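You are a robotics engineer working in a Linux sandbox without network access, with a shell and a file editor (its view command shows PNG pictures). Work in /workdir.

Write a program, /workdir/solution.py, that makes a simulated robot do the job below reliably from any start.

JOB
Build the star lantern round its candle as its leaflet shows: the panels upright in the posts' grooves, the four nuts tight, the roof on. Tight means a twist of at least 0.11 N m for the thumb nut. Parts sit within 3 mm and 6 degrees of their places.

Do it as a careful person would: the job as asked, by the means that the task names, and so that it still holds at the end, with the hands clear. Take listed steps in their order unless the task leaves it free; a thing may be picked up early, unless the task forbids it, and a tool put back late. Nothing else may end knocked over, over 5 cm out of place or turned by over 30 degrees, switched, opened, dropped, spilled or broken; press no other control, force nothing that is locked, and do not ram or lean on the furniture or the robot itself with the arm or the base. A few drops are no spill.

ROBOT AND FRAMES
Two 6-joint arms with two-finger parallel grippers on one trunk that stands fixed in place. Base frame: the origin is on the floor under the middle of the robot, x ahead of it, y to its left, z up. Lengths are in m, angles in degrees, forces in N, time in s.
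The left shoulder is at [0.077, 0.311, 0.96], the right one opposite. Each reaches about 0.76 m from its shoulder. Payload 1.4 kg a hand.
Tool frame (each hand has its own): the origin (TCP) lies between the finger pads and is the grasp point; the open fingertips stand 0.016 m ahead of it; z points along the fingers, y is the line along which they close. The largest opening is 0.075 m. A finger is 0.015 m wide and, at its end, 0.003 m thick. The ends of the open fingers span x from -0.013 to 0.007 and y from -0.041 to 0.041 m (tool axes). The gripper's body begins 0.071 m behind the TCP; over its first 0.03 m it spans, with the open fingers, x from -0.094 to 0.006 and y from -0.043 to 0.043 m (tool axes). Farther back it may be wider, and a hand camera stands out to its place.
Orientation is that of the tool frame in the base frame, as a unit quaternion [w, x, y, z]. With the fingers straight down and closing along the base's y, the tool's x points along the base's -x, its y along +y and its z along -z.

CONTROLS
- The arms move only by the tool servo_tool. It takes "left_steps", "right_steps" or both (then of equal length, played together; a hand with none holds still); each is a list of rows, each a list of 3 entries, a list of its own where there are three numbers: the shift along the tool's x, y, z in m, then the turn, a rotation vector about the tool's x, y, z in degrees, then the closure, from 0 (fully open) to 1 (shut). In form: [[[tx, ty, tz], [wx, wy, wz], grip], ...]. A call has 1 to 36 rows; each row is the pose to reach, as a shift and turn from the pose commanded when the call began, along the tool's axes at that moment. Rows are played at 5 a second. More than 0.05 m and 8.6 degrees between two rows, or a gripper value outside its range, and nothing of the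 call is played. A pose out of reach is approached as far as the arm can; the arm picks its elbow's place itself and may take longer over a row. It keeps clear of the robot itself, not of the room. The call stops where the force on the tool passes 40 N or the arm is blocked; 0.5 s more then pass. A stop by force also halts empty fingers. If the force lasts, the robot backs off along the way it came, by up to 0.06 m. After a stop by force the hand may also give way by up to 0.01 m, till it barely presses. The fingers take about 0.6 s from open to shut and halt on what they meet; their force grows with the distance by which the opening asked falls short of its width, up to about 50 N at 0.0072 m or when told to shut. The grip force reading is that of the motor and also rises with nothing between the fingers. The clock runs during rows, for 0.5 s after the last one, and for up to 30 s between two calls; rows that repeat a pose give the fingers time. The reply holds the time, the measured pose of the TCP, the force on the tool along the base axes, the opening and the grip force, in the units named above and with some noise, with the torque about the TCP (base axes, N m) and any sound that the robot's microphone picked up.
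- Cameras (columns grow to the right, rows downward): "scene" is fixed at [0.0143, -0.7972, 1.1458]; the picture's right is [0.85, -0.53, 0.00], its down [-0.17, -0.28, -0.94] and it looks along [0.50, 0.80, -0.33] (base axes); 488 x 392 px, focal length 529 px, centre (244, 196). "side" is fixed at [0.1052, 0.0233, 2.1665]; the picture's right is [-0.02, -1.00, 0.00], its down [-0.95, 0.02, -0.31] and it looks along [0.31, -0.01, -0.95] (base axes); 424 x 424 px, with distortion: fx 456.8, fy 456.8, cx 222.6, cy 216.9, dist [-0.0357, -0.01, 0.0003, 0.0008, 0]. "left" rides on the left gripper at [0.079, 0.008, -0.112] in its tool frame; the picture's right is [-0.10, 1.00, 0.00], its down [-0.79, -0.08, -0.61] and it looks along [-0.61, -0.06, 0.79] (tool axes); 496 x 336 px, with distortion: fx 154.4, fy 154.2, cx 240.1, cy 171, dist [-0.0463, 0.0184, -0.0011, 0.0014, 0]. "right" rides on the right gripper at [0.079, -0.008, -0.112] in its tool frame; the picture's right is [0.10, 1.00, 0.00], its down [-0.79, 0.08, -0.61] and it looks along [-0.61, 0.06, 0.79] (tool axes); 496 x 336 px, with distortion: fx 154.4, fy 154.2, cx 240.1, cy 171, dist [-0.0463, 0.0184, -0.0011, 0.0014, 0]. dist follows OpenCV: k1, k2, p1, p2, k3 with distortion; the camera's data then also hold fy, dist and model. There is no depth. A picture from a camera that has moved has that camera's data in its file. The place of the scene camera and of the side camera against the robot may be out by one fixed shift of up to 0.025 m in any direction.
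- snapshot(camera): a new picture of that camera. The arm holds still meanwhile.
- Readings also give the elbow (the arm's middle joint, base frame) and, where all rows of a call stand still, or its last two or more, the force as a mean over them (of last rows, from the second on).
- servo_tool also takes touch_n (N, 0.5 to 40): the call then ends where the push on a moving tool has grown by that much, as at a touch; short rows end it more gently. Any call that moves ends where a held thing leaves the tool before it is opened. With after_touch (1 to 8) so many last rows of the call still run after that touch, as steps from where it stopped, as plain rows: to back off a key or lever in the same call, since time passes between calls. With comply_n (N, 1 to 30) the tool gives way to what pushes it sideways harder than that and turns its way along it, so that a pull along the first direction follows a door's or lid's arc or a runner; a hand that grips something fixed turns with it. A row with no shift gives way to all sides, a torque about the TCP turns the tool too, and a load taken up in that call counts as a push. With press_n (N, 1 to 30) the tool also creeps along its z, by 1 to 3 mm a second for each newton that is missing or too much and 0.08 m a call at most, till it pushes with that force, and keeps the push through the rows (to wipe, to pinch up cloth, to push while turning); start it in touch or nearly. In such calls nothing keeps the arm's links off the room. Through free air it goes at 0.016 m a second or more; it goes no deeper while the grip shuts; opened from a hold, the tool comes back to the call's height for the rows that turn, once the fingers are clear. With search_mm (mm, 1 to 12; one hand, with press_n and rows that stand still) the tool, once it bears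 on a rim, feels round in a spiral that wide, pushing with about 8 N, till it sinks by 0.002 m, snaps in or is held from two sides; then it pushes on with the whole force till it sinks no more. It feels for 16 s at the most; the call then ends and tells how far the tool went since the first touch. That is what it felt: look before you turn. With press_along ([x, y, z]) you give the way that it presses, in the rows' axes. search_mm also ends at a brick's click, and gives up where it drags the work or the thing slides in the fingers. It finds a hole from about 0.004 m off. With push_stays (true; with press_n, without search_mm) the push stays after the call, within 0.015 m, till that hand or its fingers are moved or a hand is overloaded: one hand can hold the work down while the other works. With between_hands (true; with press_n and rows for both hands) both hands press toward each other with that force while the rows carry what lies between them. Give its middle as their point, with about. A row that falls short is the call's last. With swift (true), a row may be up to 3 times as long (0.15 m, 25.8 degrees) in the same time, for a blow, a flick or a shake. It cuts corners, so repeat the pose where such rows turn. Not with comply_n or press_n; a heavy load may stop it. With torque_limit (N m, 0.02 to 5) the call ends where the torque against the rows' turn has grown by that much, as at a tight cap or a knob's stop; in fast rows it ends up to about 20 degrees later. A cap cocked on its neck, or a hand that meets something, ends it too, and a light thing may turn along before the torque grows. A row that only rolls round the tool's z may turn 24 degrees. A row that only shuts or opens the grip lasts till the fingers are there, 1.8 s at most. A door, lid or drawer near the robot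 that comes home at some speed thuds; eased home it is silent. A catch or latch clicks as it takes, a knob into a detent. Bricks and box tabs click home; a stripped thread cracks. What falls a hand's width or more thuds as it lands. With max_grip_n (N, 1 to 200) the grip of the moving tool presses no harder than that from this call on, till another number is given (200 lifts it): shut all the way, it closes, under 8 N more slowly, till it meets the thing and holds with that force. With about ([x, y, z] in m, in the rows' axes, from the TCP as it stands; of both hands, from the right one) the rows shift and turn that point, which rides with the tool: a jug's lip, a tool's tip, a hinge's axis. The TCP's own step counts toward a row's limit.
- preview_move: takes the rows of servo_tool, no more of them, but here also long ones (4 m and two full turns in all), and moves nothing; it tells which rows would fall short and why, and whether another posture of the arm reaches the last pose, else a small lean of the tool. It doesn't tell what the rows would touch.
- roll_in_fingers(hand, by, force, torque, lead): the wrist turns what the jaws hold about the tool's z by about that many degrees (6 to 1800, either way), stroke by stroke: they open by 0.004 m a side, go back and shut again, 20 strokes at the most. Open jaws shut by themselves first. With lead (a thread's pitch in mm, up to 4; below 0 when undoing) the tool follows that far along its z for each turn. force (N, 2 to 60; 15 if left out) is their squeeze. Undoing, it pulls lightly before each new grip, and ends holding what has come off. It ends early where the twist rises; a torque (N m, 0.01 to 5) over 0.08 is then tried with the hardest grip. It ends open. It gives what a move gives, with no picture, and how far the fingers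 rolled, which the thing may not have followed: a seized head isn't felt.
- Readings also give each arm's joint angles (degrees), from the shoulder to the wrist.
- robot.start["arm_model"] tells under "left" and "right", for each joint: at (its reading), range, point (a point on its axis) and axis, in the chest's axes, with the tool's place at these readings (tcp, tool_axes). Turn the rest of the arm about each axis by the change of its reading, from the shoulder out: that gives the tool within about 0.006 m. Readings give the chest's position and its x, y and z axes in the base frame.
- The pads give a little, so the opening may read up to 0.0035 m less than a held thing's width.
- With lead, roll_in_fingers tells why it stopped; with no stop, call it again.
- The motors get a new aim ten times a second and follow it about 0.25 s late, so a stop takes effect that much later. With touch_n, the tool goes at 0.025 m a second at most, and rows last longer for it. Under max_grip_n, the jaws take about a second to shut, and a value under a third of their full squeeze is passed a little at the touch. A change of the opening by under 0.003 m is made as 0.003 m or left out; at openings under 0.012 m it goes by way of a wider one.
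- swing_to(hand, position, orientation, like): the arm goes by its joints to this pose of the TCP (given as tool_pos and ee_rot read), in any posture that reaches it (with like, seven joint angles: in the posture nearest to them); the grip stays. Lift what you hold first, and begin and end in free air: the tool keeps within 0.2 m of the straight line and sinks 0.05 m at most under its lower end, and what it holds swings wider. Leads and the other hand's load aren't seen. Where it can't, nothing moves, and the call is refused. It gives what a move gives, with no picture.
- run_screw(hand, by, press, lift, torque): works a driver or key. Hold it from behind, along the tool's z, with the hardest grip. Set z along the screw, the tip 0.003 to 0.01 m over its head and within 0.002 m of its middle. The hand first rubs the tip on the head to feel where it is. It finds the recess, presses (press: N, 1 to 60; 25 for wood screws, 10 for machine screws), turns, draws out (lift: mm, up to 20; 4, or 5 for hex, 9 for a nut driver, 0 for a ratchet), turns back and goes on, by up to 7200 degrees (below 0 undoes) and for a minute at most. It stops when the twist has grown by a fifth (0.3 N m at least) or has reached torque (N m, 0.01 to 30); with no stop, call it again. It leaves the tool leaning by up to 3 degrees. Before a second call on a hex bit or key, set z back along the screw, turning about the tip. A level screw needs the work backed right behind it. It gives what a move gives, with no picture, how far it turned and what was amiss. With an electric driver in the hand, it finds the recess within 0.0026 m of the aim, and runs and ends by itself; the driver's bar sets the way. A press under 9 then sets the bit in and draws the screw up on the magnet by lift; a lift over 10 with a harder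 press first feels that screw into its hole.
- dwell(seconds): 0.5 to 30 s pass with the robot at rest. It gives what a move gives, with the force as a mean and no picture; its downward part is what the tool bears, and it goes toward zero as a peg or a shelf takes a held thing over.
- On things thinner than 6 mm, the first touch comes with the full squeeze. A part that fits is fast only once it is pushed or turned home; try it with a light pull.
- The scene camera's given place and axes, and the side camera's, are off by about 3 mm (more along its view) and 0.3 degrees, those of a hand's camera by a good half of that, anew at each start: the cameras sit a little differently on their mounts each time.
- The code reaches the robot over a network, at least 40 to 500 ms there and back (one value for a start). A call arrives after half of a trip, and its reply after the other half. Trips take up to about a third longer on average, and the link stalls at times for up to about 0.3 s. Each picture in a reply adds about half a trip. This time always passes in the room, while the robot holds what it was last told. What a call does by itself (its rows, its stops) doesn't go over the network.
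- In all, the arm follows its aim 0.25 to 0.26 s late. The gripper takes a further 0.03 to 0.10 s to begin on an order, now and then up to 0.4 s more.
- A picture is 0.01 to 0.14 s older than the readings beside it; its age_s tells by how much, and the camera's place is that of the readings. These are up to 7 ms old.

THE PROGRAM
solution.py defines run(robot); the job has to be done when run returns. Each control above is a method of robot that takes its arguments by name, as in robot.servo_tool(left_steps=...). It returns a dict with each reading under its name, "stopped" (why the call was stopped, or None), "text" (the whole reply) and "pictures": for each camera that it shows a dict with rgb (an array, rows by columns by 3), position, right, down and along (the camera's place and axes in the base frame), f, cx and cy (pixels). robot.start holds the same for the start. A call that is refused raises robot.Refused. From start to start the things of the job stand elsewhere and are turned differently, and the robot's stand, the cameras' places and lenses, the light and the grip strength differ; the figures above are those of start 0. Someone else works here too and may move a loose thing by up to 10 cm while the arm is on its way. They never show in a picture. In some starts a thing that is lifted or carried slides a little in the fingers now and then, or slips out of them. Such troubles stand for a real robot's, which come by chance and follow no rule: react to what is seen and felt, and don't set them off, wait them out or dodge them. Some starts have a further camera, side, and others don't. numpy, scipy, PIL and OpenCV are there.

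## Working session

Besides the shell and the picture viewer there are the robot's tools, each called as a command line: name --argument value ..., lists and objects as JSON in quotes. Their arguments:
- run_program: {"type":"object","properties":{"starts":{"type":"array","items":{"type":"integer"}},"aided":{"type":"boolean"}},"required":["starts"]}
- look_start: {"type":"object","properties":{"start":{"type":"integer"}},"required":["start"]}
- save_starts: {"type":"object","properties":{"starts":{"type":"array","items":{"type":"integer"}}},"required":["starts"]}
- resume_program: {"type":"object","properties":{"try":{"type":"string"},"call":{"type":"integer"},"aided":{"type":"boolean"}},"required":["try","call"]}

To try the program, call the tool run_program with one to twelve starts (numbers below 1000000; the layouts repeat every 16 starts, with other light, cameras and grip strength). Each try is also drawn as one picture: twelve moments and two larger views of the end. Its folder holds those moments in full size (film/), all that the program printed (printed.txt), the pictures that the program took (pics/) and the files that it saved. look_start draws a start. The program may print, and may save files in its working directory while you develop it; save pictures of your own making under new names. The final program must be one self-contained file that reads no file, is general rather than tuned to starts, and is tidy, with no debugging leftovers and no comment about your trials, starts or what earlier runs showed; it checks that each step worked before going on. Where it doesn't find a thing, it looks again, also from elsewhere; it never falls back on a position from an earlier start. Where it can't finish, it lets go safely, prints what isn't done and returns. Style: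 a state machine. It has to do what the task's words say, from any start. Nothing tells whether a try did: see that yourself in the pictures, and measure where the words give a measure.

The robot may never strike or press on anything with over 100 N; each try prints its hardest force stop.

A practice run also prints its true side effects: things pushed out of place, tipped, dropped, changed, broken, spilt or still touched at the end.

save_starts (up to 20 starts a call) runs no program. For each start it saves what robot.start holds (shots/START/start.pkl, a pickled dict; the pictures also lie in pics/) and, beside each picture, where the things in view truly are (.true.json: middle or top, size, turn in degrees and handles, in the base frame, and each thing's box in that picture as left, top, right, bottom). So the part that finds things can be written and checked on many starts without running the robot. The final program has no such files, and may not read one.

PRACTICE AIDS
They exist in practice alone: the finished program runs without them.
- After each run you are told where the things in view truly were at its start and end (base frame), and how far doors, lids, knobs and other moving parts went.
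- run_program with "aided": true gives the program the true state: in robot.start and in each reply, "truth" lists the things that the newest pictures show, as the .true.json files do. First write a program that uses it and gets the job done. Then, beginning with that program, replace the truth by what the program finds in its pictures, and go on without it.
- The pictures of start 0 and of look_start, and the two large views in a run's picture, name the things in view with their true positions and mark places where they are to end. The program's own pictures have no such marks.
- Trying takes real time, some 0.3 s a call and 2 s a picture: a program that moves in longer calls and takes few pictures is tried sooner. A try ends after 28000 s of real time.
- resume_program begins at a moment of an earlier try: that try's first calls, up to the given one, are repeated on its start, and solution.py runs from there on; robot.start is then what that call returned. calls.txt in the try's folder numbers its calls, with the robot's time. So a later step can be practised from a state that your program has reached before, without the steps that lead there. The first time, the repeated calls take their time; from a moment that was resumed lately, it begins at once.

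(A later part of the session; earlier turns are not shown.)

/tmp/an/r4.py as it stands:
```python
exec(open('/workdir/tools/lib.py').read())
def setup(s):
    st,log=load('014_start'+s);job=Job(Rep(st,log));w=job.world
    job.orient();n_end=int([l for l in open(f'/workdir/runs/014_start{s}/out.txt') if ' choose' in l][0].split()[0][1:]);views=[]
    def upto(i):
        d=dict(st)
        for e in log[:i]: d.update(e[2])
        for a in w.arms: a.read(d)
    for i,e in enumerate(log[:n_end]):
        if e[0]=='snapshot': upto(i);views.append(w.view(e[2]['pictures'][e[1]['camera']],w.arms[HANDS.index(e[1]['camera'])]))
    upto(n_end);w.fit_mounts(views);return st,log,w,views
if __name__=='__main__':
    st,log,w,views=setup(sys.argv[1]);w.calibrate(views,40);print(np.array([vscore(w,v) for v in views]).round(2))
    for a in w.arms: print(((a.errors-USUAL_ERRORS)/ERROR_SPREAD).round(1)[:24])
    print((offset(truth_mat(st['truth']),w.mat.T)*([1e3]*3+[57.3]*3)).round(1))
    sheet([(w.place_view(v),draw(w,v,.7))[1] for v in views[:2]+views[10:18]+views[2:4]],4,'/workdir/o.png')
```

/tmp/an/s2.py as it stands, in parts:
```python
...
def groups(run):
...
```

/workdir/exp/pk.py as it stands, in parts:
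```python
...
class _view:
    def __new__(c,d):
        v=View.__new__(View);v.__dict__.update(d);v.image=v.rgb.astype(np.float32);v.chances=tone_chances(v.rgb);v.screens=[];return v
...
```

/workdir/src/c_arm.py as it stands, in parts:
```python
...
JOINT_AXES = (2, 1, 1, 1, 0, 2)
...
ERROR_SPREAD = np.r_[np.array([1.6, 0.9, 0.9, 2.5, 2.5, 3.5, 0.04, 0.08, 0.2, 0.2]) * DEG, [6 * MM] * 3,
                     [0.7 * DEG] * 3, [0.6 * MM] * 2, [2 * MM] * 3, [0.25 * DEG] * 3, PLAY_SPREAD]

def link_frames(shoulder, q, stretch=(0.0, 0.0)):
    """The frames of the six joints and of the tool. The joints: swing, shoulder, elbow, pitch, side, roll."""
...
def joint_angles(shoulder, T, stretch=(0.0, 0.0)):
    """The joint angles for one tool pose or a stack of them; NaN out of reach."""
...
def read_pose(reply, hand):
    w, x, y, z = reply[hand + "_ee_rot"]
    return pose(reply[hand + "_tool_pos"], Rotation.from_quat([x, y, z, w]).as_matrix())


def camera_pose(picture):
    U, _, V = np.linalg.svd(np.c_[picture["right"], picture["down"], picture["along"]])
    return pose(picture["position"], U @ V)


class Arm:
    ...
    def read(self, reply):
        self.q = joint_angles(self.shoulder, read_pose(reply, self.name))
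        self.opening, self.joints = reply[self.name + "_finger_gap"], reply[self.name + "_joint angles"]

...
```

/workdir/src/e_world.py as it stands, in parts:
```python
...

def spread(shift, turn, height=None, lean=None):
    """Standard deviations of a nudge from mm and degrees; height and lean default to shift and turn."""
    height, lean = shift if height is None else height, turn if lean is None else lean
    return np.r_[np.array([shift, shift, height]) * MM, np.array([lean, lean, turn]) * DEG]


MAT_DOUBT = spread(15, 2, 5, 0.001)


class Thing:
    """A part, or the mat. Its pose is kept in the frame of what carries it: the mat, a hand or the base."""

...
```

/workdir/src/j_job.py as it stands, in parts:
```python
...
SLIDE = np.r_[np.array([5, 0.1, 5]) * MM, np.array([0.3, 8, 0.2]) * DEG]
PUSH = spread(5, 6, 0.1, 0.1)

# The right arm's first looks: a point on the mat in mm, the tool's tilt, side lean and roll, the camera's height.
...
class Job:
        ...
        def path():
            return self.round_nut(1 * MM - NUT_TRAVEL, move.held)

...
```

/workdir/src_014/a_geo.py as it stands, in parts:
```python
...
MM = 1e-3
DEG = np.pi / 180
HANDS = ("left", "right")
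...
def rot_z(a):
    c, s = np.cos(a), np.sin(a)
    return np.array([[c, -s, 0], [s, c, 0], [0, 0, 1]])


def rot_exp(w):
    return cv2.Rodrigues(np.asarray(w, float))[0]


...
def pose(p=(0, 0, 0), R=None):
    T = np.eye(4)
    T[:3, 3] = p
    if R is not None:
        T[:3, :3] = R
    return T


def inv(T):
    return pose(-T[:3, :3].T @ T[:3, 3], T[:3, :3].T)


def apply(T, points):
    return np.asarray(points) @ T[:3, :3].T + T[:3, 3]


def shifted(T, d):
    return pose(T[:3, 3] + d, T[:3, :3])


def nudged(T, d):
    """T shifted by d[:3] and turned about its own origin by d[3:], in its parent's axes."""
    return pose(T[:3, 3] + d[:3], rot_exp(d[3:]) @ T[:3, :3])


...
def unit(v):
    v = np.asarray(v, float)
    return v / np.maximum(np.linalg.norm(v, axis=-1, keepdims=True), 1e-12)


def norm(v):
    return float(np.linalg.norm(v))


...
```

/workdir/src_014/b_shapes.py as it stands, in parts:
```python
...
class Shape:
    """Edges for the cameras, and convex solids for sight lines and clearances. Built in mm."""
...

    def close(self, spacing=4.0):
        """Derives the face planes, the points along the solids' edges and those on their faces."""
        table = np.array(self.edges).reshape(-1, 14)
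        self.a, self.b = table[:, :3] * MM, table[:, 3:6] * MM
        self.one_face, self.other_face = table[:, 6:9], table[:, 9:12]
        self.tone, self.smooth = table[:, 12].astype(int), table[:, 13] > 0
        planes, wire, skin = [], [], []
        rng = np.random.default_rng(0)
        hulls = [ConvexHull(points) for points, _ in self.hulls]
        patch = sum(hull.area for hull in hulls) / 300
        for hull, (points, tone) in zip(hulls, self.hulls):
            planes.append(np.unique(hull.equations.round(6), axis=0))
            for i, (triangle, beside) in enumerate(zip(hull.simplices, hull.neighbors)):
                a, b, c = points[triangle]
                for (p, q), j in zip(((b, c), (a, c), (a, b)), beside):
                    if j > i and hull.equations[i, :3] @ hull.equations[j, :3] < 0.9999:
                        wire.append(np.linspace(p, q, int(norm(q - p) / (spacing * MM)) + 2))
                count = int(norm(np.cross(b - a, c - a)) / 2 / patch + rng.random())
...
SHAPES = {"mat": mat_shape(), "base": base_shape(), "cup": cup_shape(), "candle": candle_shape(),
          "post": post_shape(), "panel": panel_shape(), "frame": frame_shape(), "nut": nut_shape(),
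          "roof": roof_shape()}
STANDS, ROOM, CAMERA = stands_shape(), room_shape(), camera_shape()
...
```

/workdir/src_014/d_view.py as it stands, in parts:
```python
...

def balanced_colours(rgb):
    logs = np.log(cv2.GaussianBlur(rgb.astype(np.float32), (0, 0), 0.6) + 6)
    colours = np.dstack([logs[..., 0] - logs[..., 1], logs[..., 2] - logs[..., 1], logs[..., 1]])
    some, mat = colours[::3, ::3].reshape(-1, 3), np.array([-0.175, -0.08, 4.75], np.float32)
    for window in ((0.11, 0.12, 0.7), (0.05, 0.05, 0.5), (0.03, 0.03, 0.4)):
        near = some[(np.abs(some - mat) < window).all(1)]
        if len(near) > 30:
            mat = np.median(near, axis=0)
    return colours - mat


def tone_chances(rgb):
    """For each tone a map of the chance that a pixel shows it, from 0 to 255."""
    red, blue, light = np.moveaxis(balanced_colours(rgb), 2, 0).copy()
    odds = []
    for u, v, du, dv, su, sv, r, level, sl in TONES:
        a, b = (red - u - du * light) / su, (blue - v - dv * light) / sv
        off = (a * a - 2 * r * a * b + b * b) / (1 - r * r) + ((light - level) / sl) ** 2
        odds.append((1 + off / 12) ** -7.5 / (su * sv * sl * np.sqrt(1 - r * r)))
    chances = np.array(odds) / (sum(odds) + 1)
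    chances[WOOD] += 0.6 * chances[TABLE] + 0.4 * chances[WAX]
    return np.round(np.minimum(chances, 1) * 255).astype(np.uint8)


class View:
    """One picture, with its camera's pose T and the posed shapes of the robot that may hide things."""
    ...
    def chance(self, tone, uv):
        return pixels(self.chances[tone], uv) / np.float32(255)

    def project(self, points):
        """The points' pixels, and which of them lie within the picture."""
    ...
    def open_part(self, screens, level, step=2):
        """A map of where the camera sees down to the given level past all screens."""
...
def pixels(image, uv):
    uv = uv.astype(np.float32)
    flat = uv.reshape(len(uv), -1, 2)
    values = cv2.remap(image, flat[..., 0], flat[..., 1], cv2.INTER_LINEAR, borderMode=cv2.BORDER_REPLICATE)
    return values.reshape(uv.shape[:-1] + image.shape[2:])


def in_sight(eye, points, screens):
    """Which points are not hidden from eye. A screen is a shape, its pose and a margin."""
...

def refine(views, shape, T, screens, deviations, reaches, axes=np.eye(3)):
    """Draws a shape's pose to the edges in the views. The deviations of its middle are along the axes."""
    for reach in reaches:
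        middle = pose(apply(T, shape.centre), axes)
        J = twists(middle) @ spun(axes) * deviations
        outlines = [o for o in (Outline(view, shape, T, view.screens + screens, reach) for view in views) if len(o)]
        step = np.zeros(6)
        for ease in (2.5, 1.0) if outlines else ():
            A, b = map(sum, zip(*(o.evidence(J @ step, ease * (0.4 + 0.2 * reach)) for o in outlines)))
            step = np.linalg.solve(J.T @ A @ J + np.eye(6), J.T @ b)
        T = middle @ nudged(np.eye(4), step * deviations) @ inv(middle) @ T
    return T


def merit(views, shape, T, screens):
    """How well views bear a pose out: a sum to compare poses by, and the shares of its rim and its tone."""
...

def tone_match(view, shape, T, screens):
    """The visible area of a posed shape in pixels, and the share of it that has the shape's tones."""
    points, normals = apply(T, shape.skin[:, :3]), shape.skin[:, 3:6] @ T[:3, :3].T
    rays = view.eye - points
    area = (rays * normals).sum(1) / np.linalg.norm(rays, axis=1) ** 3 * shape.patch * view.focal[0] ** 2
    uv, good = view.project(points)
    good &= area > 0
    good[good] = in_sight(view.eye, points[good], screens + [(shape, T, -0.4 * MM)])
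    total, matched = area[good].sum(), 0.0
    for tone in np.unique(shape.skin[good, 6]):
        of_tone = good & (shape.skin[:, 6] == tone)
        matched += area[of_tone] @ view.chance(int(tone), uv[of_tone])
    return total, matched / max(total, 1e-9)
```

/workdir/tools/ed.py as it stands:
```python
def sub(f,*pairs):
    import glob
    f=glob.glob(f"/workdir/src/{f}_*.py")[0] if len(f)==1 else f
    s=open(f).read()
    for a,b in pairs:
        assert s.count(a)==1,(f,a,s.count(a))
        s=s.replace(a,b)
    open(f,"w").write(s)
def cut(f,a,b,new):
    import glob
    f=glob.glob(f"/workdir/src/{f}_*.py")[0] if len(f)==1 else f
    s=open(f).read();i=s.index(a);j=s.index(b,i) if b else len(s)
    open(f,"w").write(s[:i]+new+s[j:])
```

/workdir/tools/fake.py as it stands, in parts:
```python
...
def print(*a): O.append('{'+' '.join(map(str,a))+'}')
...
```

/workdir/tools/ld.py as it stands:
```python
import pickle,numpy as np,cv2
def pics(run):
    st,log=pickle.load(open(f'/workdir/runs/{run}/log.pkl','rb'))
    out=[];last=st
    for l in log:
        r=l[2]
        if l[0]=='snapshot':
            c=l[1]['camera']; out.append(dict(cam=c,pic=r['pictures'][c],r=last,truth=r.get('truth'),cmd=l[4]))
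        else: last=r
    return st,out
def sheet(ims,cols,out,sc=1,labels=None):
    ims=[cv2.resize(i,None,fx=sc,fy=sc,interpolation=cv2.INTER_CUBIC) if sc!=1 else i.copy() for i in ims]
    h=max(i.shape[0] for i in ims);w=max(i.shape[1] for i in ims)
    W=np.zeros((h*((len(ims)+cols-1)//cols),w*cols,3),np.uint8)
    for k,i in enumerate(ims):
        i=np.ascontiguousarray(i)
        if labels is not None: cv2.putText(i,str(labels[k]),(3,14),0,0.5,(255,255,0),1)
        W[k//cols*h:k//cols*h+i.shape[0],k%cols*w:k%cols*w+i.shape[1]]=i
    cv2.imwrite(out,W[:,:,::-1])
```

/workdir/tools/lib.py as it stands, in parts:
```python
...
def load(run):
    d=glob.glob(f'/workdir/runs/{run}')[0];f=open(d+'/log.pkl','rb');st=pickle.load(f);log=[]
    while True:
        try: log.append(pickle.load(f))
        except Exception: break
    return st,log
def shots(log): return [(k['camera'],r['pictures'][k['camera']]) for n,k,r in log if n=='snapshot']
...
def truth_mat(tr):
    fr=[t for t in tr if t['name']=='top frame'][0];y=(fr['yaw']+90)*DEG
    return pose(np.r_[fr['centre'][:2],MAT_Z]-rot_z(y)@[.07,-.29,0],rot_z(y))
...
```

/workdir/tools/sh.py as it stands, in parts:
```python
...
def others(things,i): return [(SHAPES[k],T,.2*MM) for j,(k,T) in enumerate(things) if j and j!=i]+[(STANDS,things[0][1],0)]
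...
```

View /workdir/o.png

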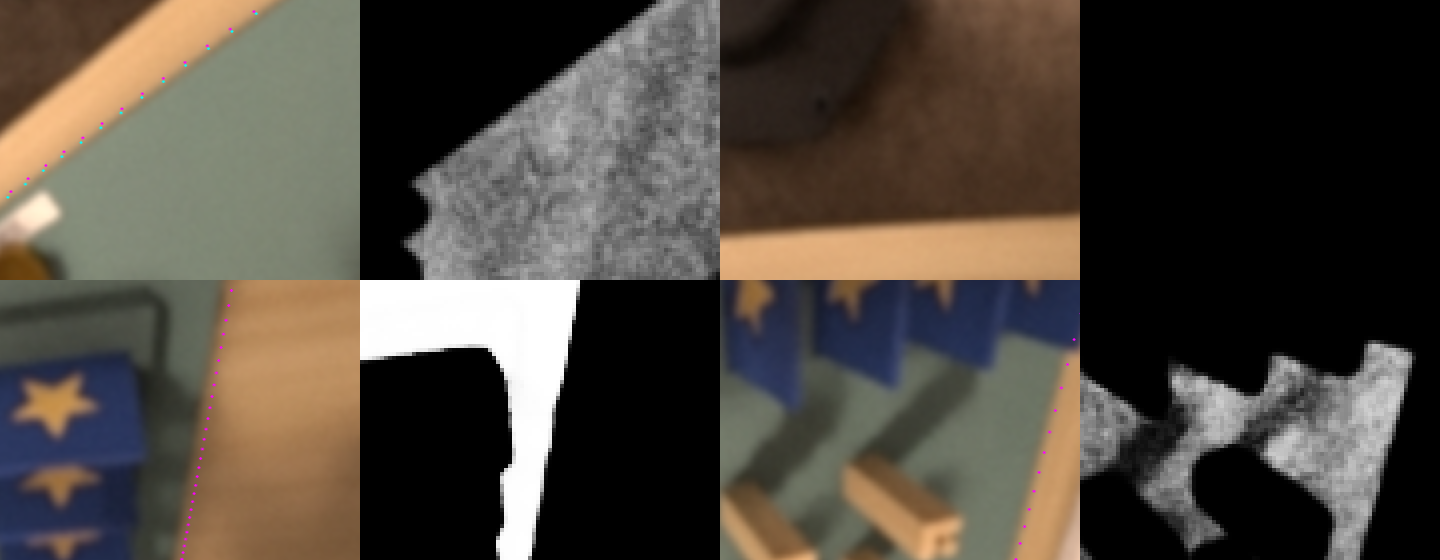

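```bash
cd /workdir; export OMP_NUM_THREADS=1 OPENBLAS_NUM_THREADS=1; ls shots | wc -l; cat > /tmp/an/w1.py <<'E'
exec(open('/workdir/tools/lib.py').read())
def cols(rgb):
    logs=np.log(cv2.GaussianBlur(rgb.astype(np.float32),(0,0),0.6)+6);return np.dstack([logs[...,0]-logs[...,1],logs[...,2]-logs[...,1],logs[...,1]])
G=np.array([(x,y,0) for x in range(-160,161,12) for y in range(-360,361,12)])*MM
D=[]
def add(tag,cam,p,M):
    v=View.__new__(View);v.size=np.array(p['rgb'].shape[1::-1]);v.focal=np.array([p['f'],p.get('fy',p['f'])]);v.centre=np.array([p['cx'],p['cy']]);v.dist=np.array(p.get('dist',np.zeros(5)));v.T=camera_pose(p)
    uv,g=v.project(apply(M,G));c=cols(p['rgb'])
    if g.sum()<50: return
    s=pixels(c,uv[g][:,None])[:,0];s=s[(s[:,2]>3.7)&(s[:,1]<.2)]
    if len(s)<30: return
    s=s[s[:,0]<np.percentile(s[:,0],10)+.07];D.append((tag,cam,np.median(s,0),c[::3,::3].reshape(-1,3).astype(np.float16)))
for d in sorted(glob.glob('/workdir/shots/*/start.pkl')):
    st=pickle.load(open(d,'rb'));tr=[]
    for f in glob.glob(os.path.dirname(d)+'/pics/*.true.json'):
        j=json.load(open(f));tr+=j if isinstance(j,list) else j.get('things',[])
    try: M=truth_mat([dict(t,centre=t.get('centre',t.get('middle')),yaw=t.get('yaw',t.get('turn'))) for t in tr])
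    except Exception as e: print(d,e,tr[:1]);continue
    for cam,p in st['pictures'].items(): add('s'+d.split('/')[-2],cam,p,M)
for r in sorted(glob.glob('/workdir/runs/014_*')+glob.glob('/workdir/runs/006_*')):
    st,log=load(r.split('/')[-1]);M=truth_mat(st['truth']);S=shots(log)
    for cam,p in list(st['pictures'].items())+S[:18]+S[18::9]: add(r.split('/')[-1],cam,p,M)
pickle.dump(D,open('/tmp/an/w1.pkl','wb'));print(len(D))
E
python /tmp/an/w1.py 2>&1 | tail -3; cat > /tmp/an/w2.py <<'E'
import pickle,numpy as np,cv2,collections
np.set_printoptions(precision=2,suppress=True,linewidth=170)
D=pickle.load(open('/tmp/an/w1.pkl','rb'))
T=np.array([d[2] for d in D]);print(np.percentile(T,[0,1,10,50,90,99,100],axis=0).T)
def old(some):
    mat=np.array([-0.175,-0.08,4.75],np.float32)
    for window in ((0.11,0.12,0.7),(0.05,0.05,0.5),(0.03,0.03,0.4)):
        near=some[(np.abs(some-mat)<window).all(1)]
        if len(near)>30: mat=np.median(near,axis=0)
    return mat
def new(some):
    some=some[(some[:,2]>3.9)&(np.abs(some[:,1]+0.08)<0.25)]
    mat=np.array([-0.175,-0.08,4.75],np.float32)
    if len(some)>500: mat=np.median(some[np.argsort(some[:,0])[:500]],axis=0)
    for window in ((0.06,0.06,0.9),(0.04,0.04,0.5),(0.03,0.03,0.4)):
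        near=some[(np.abs(some-mat)<window).all(1)]
        if len(near)>30: mat=np.median(near,axis=0)
    return mat
for f in (old,new):
    E=np.array([f(d[3].astype(np.float32))-d[2] for d in D]);bad=(np.abs(E)>[.025,.025,.3]).any(1)
    print(f.__name__,bad.sum(),np.percentile(np.abs(E),[50,90,99],axis=0).T.ravel(),collections.Counter((d[0][-7:],d[1]) for d,b in zip(D,bad) if b).most_common(12))
for d,e,b in zip(D,E,bad):
    if b: print(d[0],d[1],d[2],e)
E
python /tmp/an/w2.py | head -40
```

```text
16
874
[[-0.23 -0.22 -0.19 -0.17 -0.14 -0.05  0.11]
 [-0.23 -0.14 -0.11 -0.09 -0.07 -0.05 -0.04]
 [ 4.03  4.37  4.6   4.75  4.89  5.    5.05]]
old 21 [0.   0.01 0.13 0.   0.   0.06 0.06 0.15 0.3 ] [(('start41', 'left'), 12), (('start37', 'right'), 2), (('start39', 'left'), 2), (('start45', 'left'), 2), (('start32', 'left'), 1), (('start37', 'scene'), 1), (('start43', 'right'), 1)]
new 9 [0.   0.01 0.01 0.   0.   0.01 0.06 0.15 0.3 ] [(('start37', 'right'), 2), (('start39', 'left'), 2), (('start45', 'left'), 2), (('start32', 'left'), 1), (('start41', 'left'), 1), (('start43', 'right'), 1)]
014_start32 left [-0.14 -0.11  4.37] [-0.02  0.01  0.37]
014_start37 right [-0.19 -0.08  4.47] [-0.01  0.01  0.32]
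014_start37 right [-0.18 -0.09  4.2 ] [-0.01  0.01  0.39]
014_start39 left [-0.16 -0.06  4.75] [ 0.01 -0.   -0.56]
014_start39 left [-0.15 -0.07  4.53] [-0.01  0.01  0.31]
014_start41 left [-0.04 -0.14  4.61] [ 0.01 -0.01 -0.47]
014_start43 right [-0.15 -0.08  4.6 ] [-0.    0.01  0.35]
014_start45 left [-0.17 -0.08  4.65] [-0.01 -0.01 -0.4 ]
014_start45 left [-0.19 -0.07  4.56] [-0.01  0.    0.36]
```

```bash
cd /workdir; export OMP_NUM_THREADS=1 OPENBLAS_NUM_THREADS=1; cat > /tmp/an/ed2.py <<'E'
exec(open('/workdir/tools/ed.py').read())
cut('d','def balanced_colours','def tone_chances','''def balanced_colours(rgb):
    """Takes the camera's colour cast out. The mat is the least red of the bright things that are not blue."""
    logs = np.log(cv2.GaussianBlur(rgb.astype(np.float32), (0, 0), 0.6) + 6)
    colours = np.dstack([logs[..., 0] - logs[..., 1], logs[..., 2] - logs[..., 1], logs[..., 1]])
    some, mat = colours[::3, ::3].reshape(-1, 3), np.array([-0.175, -0.08, 4.75], np.float32)
    some = some[(some[:, 2] > 3.7) & (np.abs(some[:, 1] - mat[1]) < 0.25)]
    if len(some) > 400:
        mat = np.median(some[np.argsort(some[:, 0])[:400]], axis=0)
    for window in ((0.06, 0.06, 0.9), (0.04, 0.04, 0.6), (0.03, 0.03, 0.45)):
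        near = some[(np.abs(some - mat) < window).all(1)]
        if len(near) > 30:
            mat = np.median(near, axis=0)
    return colours - mat


''')
E
python /tmp/an/ed2.py; sed -i 's/>3.9/>3.7/; s/500/400/g; s/(0.04,0.04,0.5),(0.03,0.03,0.4))/(0.04,0.04,0.6),(0.03,0.03,0.45))/' /tmp/an/w2.py; python /tmp/an/w2.py | grep new | cut -c1-150; (python /tmp/an/r3.py 38 32 34 & python /tmp/an/r3.py 41 37 39; wait) | sed 's/np.float64//g'; python /tmp/an/r4.py 38
```

```text
new 8 [0.   0.   0.01 0.   0.   0.01 0.06 0.14 0.3 ] [(('start37', 'right'), 2), (('start45', 'left'), 2), (('start32', 'left'), 1), (('start39', 'lef
38 17 score 0.496 [0.34 0.37 0.4 ] later [0.32 0.45 0.52 0.46] chi [29, 12] max [(16, (-3.0)), (20, (2.2))] err [ 1.  1.  2. 86.] mat [-8.  4.  2.  1.]
41 17 score 0.419 [0.31 0.34 0.34] later [0.41 0.46 0.51 0.47] chi [12, 9] max [(8, (1.7)), (20, (1.5))] err [ 2.  3.  3. 99.] mat [-0. -3.  0. -1.]
32 17 score 0.437 [0.33 0.37 0.4 ] later [0.42 0.34 0.42 0.39] chi [18, 6] max [(17, (-3.2)), (5, (1.4))] err [  2.   2.   5. 117.] mat [2. 6. 0. 1.]
37 17 score 0.435 [0.3  0.35 0.37] later [0.44 0.48 0.48 0.42] chi [11, 7] max [(16, (-1.8)), (7, (1.2))] err [ 1.  2.  5. 59.] mat [-10.  -0.   1.  -0.]
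34 16 score 0.47 [0.32 0.32 0.36] later [0.27 0.36 0.56 0.52 0.43 0.45 0.43] chi [5, 8] max [(16, (1.2)), (20, (1.6))] err [ 1.  1.  2. 79.] mat [5. 1. 3. 0.]
39 17 score 0.485 [0.39 0.39 0.41] later [0.48 0.47 0.48 0.44] chi [12, 10] max [(9, (1.8)), (7, (1.9))] err [ 3.  7. 21. 56.] mat [ 4. -6. -1. -1.]
[0.54 0.34 0.57 0.7  0.85 0.36 0.67 0.64 0.32 0.6  0.42 0.66 0.67 0.26 0.56 0.39 0.45 0.36]
[ 0.9 -0.   0.8  0.9  0.4 -1.8  0.2  0.6  1.4  0.   0.7 -0.1 -0.5 -0.2 -1.   0.4 -0.6 -0.6  0.3 -0.7 -1.8  0.3  0.   0.1]
[-0.  -0.7  0.6  0.1 -0.4  0.1 -0.2 -0.1  1.5 -0.9 -0.3 -0.1 -0.3 -0.1  0.2 -0.   0.1 -0.7 -0.5  0.5 -0.1  0.4  0.1 -0.1]
[-8.5  2.9  3.3  0.   0.   0.5]
```

```bash
cd /workdir; export OMP_NUM_THREADS=1 OPENBLAS_NUM_THREADS=1; cat > /tmp/an/ed3.py <<'E'
exec(open('/workdir/tools/ed.py').read())
sub('c',('[0.6 * MM] * 2','[0.9 * MM] * 2'))
sub('b',('''    def close(self, spacing=4.0):
        """Derives the face planes, the points along the solids' edges and those on their faces."""''',
'''    def include(self, other, T):
        R = T[:3, :3]
        self.edges += list(np.c_[apply(T, other.a) / MM, apply(T, other.b) / MM, other.one_face @ R.T,
                                 other.other_face @ R.T, other.tone, other.smooth])
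        self.hulls += [(apply(T, points), tone) for points, tone in other.hulls]

    def close(self, spacing=4.0, patches=300):
        """Derives the face planes, the points along the solids' edges and those on their faces."""'''),
('for hull in hulls) / 300','for hull in hulls) / patches'))
cut('d','def tone_match',None,'''def visible_skin(view, shape, T, screens):
    """The points on a posed shape's faces that a view shows, with their tones and their areas in pixels."""
    points, normals = apply(T, shape.skin[:, :3]), shape.skin[:, 3:6] @ T[:3, :3].T
    rays = view.eye - points
    area = (rays * normals).sum(1) / np.linalg.norm(rays, axis=1) ** 3 * shape.patch * view.focal[0] ** 2
    good = view.project(points)[1] & (area > 0)
    good[good] = in_sight(view.eye, points[good], screens + [(shape, T, -0.4 * MM)])
    return points[good], shape.skin[good, 6].astype(int), area[good]


def tone_match(view, shape, T, screens):
    """The visible area of a posed shape in pixels, and the share of it that has the shape's tones."""
    points, tones, area = visible_skin(view, shape, T, screens)
    uv = view.project(points)[0]
    matched = sum(area[tones == tone] @ view.chance(tone, uv[tones == tone]) for tone in np.unique(tones))
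    return area.sum(), matched / max(area.sum(), 1e-9)


def hunt(views, shape, T, screens, half):
    """The best pose of a shape that has been pushed from T by up to half, and turned by up to 45 degrees."""
    steps = np.arange(-half, half + MM, 8 * MM)
    shifts, tried = np.array([(x, y, 0) for x in steps for y in steps]), []
    masks = [view.open_part(view.screens, T[2, 3] + 0.05) for view in views]
    for turn in range(-40, 41, 10):
        turned, score = T @ pose(R=rot_z(turn * DEG)), np.zeros(len(shifts))
        for view, mask in zip(views, masks):
            points, tones, area = visible_skin(view, shape, turned, [])
            for tone in np.unique(tones):
                uv, good = view.project(points[tones == tone] + shifts[:, None])
                score += (good * pixels(mask, uv) * (view.chance(tone, uv) - 0.35)) @ area[tones == tone]
        tried.append((score.max(), shifted(turned, shifts[score.argmax()])))
    found = [refine(views, shape, start, screens, PUSH, REACHES) for _, start in sorted(tried, key=lambda entry: -entry[0])[:4]]
    return max(found, key=lambda T: merit(views, shape, T, screens)[0])


def groove_votes(view, T, screens):
    """For each side of a post, how strongly a view speaks for a groove in it: as a stripe, and as a notch in the top."""
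    votes, light = np.zeros(4), np.log(view.image.sum(2) + 20)
    screens = view.screens + screens + [(SHAPES["post"], T, 0)]
    across, high = np.meshgrid(np.linspace(-6, 6, 17), np.linspace(6, 80, 20))
    for k in range(4):
        side = T @ pose(R=rot_z(k * np.pi / 2))
        points = apply(side, np.stack([np.full(high.shape, 10.2), across, high], -1) * MM)
        uv, good = view.project(points)
        uv = uv[(good & in_sight(view.eye, points.reshape(-1, 3), screens).reshape(high.shape)).all(1)]
        if len(uv) >= 4:
            width = abs(unit(uv[-1, 8] - uv[0, 8])[::-1] * [1, -1] @ (uv[:, -1] - uv[:, 0]).mean(0))
            rows = pixels(light, uv)
            profile = np.median(rows - rows[:, [0, 1, -2, -1]].mean(1, keepdims=True), axis=0)
            dark, bright = sorted([profile[:2].mean(), profile[-2:].mean()])
            stripe = max(profile[3:-3].max() - bright, dark - profile[3:-3].min()) > 0.07
            votes[k] += (3 if stripe else -3) if width > 5.5 else 1.5 * stripe
        points = apply(side, np.array([(7.4, -6, 85.3), (7.4, 0, 85.3), (7.4, 6, 85.3), (2.4, 0, 85.3)]) * MM)
        uv, good = view.project(points)
        span = uv[2] - uv[0]
        size = min(0.42 * norm(span), abs(unit(span)[::-1] * [1, -1] @ (uv[3] - uv[1])))
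        if size > 2 and good.all() and in_sight(view.eye, points, screens).all():
            one, notch, other = pixels(light, uv[:3])
            votes[k] += 2 if max(min(one, other) - notch, notch - max(one, other)) > 0.13 else -1
    return votes
''')
sub('d',('''def refine(views,''','''def spread(shift, turn, height=None, lean=None):
    """Standard deviations of a nudge from mm and degrees; height and lean default to shift and turn."""
    height, lean = shift if height is None else height, turn if lean is None else lean
    return np.r_[np.array([shift, shift, height]) * MM, np.array([lean, lean, turn]) * DEG]


# How a part may be pushed about where it lies, and how far its edges are sought, in pixels.
PUSH, REACHES = spread(5, 6, 0.1, 0.1), (14, 9, 6, 3.5, 2, 1.5)


def refine(views,'''))
cut('e','def spread(','MAT_DOUBT','')
sub('j',('PUSH = spread(5, 6, 0.1, 0.1)\n',''))
E
python /tmp/an/ed3.py; cat > /tmp/an/h1.py <<'E'
import sys;B=sys.argv[1:];sys.argv=['x']
exec(open('/tmp/an/s2.py').read())
def lantern(things):
    base=[T for k,T in things if k=='base']
    if not base: return
    Tb=base[0];s=Shape();scr=[(STANDS,things[0][1],0)];n=0
    for k,T in things[1:]:
        L=inv(Tb)@T
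        if np.abs(L[:2,3]).max()<.05 and L[2,3]<.115 and (k=='base' or L[2,3]>.01): s.include(SHAPES[k],L);n+=1
        else: scr.append((SHAPES[k],T,.2*MM))
    return s.close(40,1200),Tb,scr,n
res=[];rng=np.random.default_rng(0)
for run in B:
    c=0
    for n,views,things,cur,state,held,arms in groups('014_start'+run):
        if state not in('align','screw','release'): continue
        c+=1
        if c%5: continue
        if held: hk=things[cur];things=things[:cur]+things[cur+1:]
        t0=time.time();L=lantern(things);t1=time.time()-t0
        if L is None: continue
        sh,T,scr,k=L
        if held: scr.append((SHAPES[hk[0]],hk[1],.2*MM))
        far=lambda X:min(np.linalg.norm(apply(X@pose(R=rot_z(q*np.pi/2)),SHAPES['base'].tips[:8])-apply(T,SHAPES['base'].tips[:8]),axis=1).mean()*1e3 for q in range(4))
        area=sum(tone_match(v,sh,T,v.screens+scr)[0] for v in views)
        S=nudged(T,np.r_[rng.normal(0,.015,2),0,0,0,rng.uniform(-40,40)*DEG]);R=refine(views,sh,S,scr,PUSH,REACHES);t0=time.time();H=hunt(views,sh,S,scr,.048);t2=time.time()-t0
        res.append((run,n,state,k,len(views),area,*merit(views,sh,T,scr),far(R),*merit(views,sh,R,scr),far(H),*merit(views,sh,H,scr),t1,t2))
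pickle.dump(res,open(f'/tmp/an/h1_{B[0]}.pkl','wb'))
E
(python /tmp/an/h1.py 32 35 37 38 & python /tmp/an/h1.py 39 43 45 47 41; wait); cat > /tmp/an/h2.py <<'E'
import pickle,numpy as np,glob
np.set_printoptions(precision=2,suppress=True,linewidth=170)
R=sum((pickle.load(open(f,'rb')) for f in glob.glob('/tmp/an/h1_*.pkl')),[]);X=np.array([r[3:] for r in R]);print(len(R),'time',X[:,-2:].mean(0),X[:,-2:].max(0))
P=[0,2,10,50,90,98,100]
print('area',np.percentile(X[:,2],P));print('true edges',np.percentile(X[:,4],P),'tones',np.percentile(X[:,5],P))
b=X[:,6]>3;print('refine wrong',b.mean(),'edges',np.percentile(X[b,8],P),'tones',np.percentile(X[b,9],P))
b=X[:,10]>3;print('hunt wrong',b.mean())
for r in R:
    if r[13]>3 or r[7]<.22: print(r[:3],np.array(r[3:-2]))
E
python /tmp/an/h2.py
```

```text
128 time [0.04 0.49] [0.08 0.91]
area [ 3617.76  3902.61  4436.36  9019.55 13935.35 15574.33 16844.79]
true edges [0.02 0.04 0.14 0.41 0.5  0.53 0.55] tones [0.26 0.43 0.62 0.77 0.91 0.94 0.95]
refine wrong 0.8671875 edges [0.02 0.02 0.03 0.05 0.14 0.24 0.39] tones [0.17 0.25 0.37 0.6  0.77 0.85 0.9 ]
hunt wrong 0.109375
('39', 559, 'screw') [    6.       1.   13798.03   161.3      0.08     0.7     39.74   -44.37     0.02     0.56     9.68   351.1      0.41     0.75]
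('43', 337, 'screw') [   5.      1.   8356.85  -71.71    0.02    0.56   28.16  -66.19    0.03    0.55   45.87  205.71    0.19    0.79]
('43', 444, 'screw') [    6.       1.   10251.91   -82.6      0.02     0.54    56.04   -40.65     0.03     0.6     60.71   284.88     0.33     0.81]
('43', 480, 'align') [    6.       2.   16201.99  -500.29     0.05     0.26    18.81  -472.21     0.03     0.25    59.52    87.87     0.22     0.57]
('43', 509, 'align') [    6.       2.   16844.79  -438.93     0.05     0.31    61.44  -569.73     0.03     0.17    48.55  -278.24     0.02     0.45]
('43', 584, 'align') [   6.      2.   7663.08  -72.96    0.1     0.5    21.15 -121.77    0.07    0.43   42.81  139.08    0.2     0.71]
('43', 614, 'align') [   6.      2.   8153.4  -150.29    0.09    0.41   44.   -239.82    0.03    0.3    56.37  212.24    0.22    0.78]
('43', 681, 'align') [   6.      2.   7194.42 -130.04    0.08    0.45   13.2   -72.31    0.1     0.53   67.26  260.99    0.31    0.84]
('45', 394, 'screw') [    6.       1.   13784.33   150.88     0.03     0.71    53.62    34.68     0.03     0.61    50.1    546.48     0.5      0.91]
('45', 433, 'align') [    6.       2.   12724.56  -203.89     0.05     0.47    55.72  -172.54     0.03     0.51    57.79   178.35     0.28     0.67]
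('45', 462, 'align') [    6.       2.   13041.23  -191.77     0.06     0.49    57.08   403.38     0.35     0.81    57.08   403.65     0.35     0.81]
('45', 490, 'align') [    6.       2.   14665.31  -202.86     0.05     0.49    67.82   -88.44     0.04     0.59    56.48   173.23     0.24     0.67]
('47', 477, 'release') [   5.      2.   9036.82   32.85    0.11    0.69   59.97 -114.13    0.05    0.54    9.35  347.3     0.4     0.85]
('47', 577, 'screw') [   6.      1.   7847.38  149.1     0.16    0.8     5.04  286.97    0.39    0.85    5.04  286.87    0.39    0.85]
('47', 630, 'align') [    6.       2.   13226.37   156.5      0.16     0.71     1.35   238.33     0.25     0.73     1.34   235.53     0.25     0.73]
('47', 660, 'align') [    6.       2.   13489.58   185.08     0.21     0.71    34.24  -173.04     0.02     0.53     1.23   220.47     0.25     0.71]
('32', 380, 'align') [    5.       2.   10451.78   218.46     0.21     0.78    59.82  -108.93     0.04     0.55     2.24   355.07     0.39     0.79]
```

```bash
cd /workdir; export OMP_NUM_THREADS=1 OPENBLAS_NUM_THREADS=1; cat > /tmp/an/h3.py <<'E'
import sys;B=sys.argv[1:];sys.argv=['x']
exec(open('/tmp/an/s2.py').read())
res=[];rng=np.random.default_rng(0)
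for run in B:
    prev=None;pv=[]
    for n,views,things,cur,state,held,arms in groups('014_start'+run):
        first=state!=prev;prev=state
        if state=='inspect':
            pv=views if first else pv+views
            if len(pv)!=2: continue
            views=pv
        elif not(state=='take' and first): continue
        if held or cur is None or things[cur][0]=='base': continue
        kind,T=things[cur];sh=SHAPES[kind];scr=others(things,cur)
        def m(X): return (sum(tone_match(v,sh,X,v.screens+scr)[0] for v in views),*merit(views,sh,X,scr))
        far=lambda X:norm((X-T)[:3,3])*1e3
        for trial in range(3):
            a=rng.uniform(0,6.3);S=nudged(T,np.r_[np.array([np.cos(a),np.sin(a)])*rng.uniform(.015,.06),0,0,0,rng.normal(0,.1)]) if trial else T
            R=refine(views,sh,S,scr,PUSH,REACHES);h,t=m(S),m(R)
            if t[1]>h[1]+.15*abs(h[1])+4 and t[2]>=max(.2,h[2]): S,h=R,t
            res.append((run,n,state,kind,trial,far(S),*h))
pickle.dump(res,open(f'/tmp/an/h3_{B[0]}.pkl','wb'))
E
(python /tmp/an/h3.py 32 35 37 38 34 40 & python /tmp/an/h3.py 39 43 45 47 41 44; wait); cat > /tmp/an/h4.py <<'E'
import pickle,numpy as np,glob
np.set_printoptions(precision=2,suppress=True,linewidth=170)
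R=sum((pickle.load(open(f,'rb')) for f in glob.glob('/tmp/an/h3_*.pkl')),[])
for state in('inspect','take'):
  for kind in sorted({r[3] for r in R}):
    G=np.array([r[5:] for r in R if r[2]==state and r[3]==kind and not r[4]]);W=np.array([r[5:] for r in R if r[2]==state and r[3]==kind and r[4] and r[5]>5])
    if len(G) and len(W): print(state,kind,len(G),'area',np.percentile(G[:,1],[0,10,50]).round(0),'e',np.percentile(G[:,3],[0,10,50]),'t',np.percentile(G[:,4],[0,10,50]),'| wrong',len(W),'e',np.percentile(W[:,3],[50,90,100]),'t',np.percentile(W[:,4],[50,90,100]))
for r in R:
    if not r[4] and (r[8]<.2 or r[8]+r[9]<.7): print(r[:4],np.array(r[5:]))
E
python /tmp/an/h4.py
```

```text
inspect candle 5 area [2146. 2600. 3313.] e [0.32 0.35 0.48] t [0.73 0.73 0.84] | wrong 10 e [0.01 0.04 0.04] t [0.18 0.44 0.45]
inspect cup 5 area [2887. 3001. 3511.] e [0.34 0.36 0.4 ] t [0.61 0.63 0.68] | wrong 10 e [0.01 0.02 0.03] t [0.04 0.26 0.44]
inspect frame 7 area [12347. 12447. 14955.] e [0.32 0.4  0.48] t [0.74 0.78 0.91] | wrong 13 e [0.02 0.18 0.23] t [0.5  0.71 0.75]
inspect nut 31 area [297. 452. 617.] e [0.13 0.39 0.52] t [0.52 0.78 0.83] | wrong 57 e [0.   0.01 0.32] t [0.   0.08 0.41]
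inspect panel 15 area [4105. 5066. 5608.] e [0.27 0.3  0.42] t [0.7  0.74 0.78] | wrong 29 e [0.02 0.04 0.21] t [0.45 0.65 0.72]
inspect post 31 area [2064. 2250. 3311.] e [0.26 0.35 0.47] t [0.64 0.72 0.78] | wrong 61 e [0.02 0.05 0.31] t [0.26 0.51 0.77]
inspect roof 13 area [5761. 6174. 6490.] e [0.01 0.12 0.64] t [0.   0.18 0.91] | wrong 25 e [0.01 0.02 0.26] t [0.25 0.52 0.8 ]
take candle 5 area [714. 750. 828.] e [0.39 0.41 0.48] t [0.67 0.67 0.67] | wrong 10 e [0.02 0.07 0.07] t [0.19 0.42 0.67]
take cup 5 area [900. 913. 964.] e [0.22 0.26 0.41] t [0.47 0.56 0.74] | wrong 9 e [0.01 0.02 0.04] t [0.02 0.36 0.45]
take frame 7 area [5325. 5749. 6276.] e [0.41 0.41 0.47] t [0.82 0.85 0.9 ] | wrong 14 e [0.02 0.17 0.23] t [0.42 0.69 0.74]
take nut 31 area [  0. 153. 171.] e [0.   0.38 0.52] t [0.   0.7  0.76] | wrong 58 e [0.   0.02 0.03] t [0.   0.02 0.06]
take panel 15 area [245. 256. 319.] e [0.28 0.32 0.4 ] t [0.67 0.71 0.76] | wrong 23 e [0.08 0.46 0.49] t [0.44 0.73 0.79]
take post 31 area [614. 634. 725.] e [0.2  0.42 0.48] t [0.67 0.68 0.71] | wrong 53 e [0.01 0.04 0.21] t [0.04 0.34 0.68]
take roof 11 area [1662. 1667. 1761.] e [0.53 0.56 0.6 ] t [0.86 0.88 0.9 ] | wrong 19 e [0.01 0.02 0.2 ] t [0.22 0.34 0.46]
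('32', 432, 'inspect', 'roof') [   0.   6265.8  -348.13    0.01    0.  ]
('37', 45, 'take', 'cup') [  0.   991.19   3.67   0.22   0.47]
('38', 146, 'take', 'post') [  0.   645.65   9.9    0.2    0.72]
('43', 369, 'inspect', 'nut') [  0.   475.45  -3.36   0.13   0.52]
('43', 556, 'inspect', 'roof') [   0.   6505.24 -360.66    0.01    0.  ]
('47', 273, 'take', 'nut') [0. 0. 0. 0. 0.]
('47', 287, 'take', 'nut') [0. 0. 0. 0. 0.]
```

```bash
cd /workdir; export OMP_NUM_THREADS=1 OPENBLAS_NUM_THREADS=1; cat > /tmp/an/k1.py <<'E'
exec(open('/workdir/tools/lib.py').read())
X=[]
for s in (32,37,40,45):
    st,log=load(f'014_start{s}');aim={h:None for h in HANDS}
    for nm,a,r in log:
        if nm=='swing_to':
            w,x,y,z=a['orientation'];aim[a['hand']]=pose(a['position'],Rotation.from_quat([x,y,z,w]).as_matrix())
        if nm=='roll_in_fingers': aim[a['hand']]=None
        if nm!='servo_tool': continue
        h='left' if 'left_steps' in a else 'right';row=a[h+'_steps'][-1]
        if r['stopped']: aim[h]=None
        if aim[h] is None: continue
        aim[h]=aim[h]@pose(row[0],rot_exp(np.array(row[1])*DEG));sh=pose((.06,.3*(1 if h=='left' else -1),.96))
        qa,q=joint_angles(sh,aim[h]),joint_angles(sh,read_pose(r,h));F=link_frames(sh,q);p=F[6][:3,3]
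        tau=[T[:3,ax]@(np.cross(p-T[:3,3],r[h+'_contact_force'])+r[h+'_moment']) for T,ax in zip(F,JOINT_AXES)]
        X.append(np.r_[(q-qa)/DEG,tau])
X=np.array(X);X=X[np.isfinite(X).all(1)];print(len(X))
for j in range(6):
    d,t=X[:,j],X[:,6+j];k=np.polyfit(d,t,1);print(j,'K Nm/deg',k.round(3),'corr',np.corrcoef(d,t)[0,1].round(3),'sd',d.std().round(2),'inv',(1/np.polyfit(t,d,1)[0]).round(3))
E
python /tmp/an/k1.py
```

```text
375
0 K Nm/deg [0.882 0.037] corr 0.609 sd 0.22 inv 2.374
1 K Nm/deg [0.377 0.041] corr 0.26 sd 0.28 inv 5.579
2 K Nm/deg [0.935 0.031] corr 0.394 sd 0.29 inv 6.011
3 K Nm/deg [0.009 0.05 ] corr 0.012 sd 0.62 inv 62.772
4 K Nm/deg [ 0.174 -0.003] corr 0.609 sd 0.47 inv 0.468
5 K Nm/deg [ 0.089 -0.002] corr 0.54 sd 0.58 inv 0.306
```

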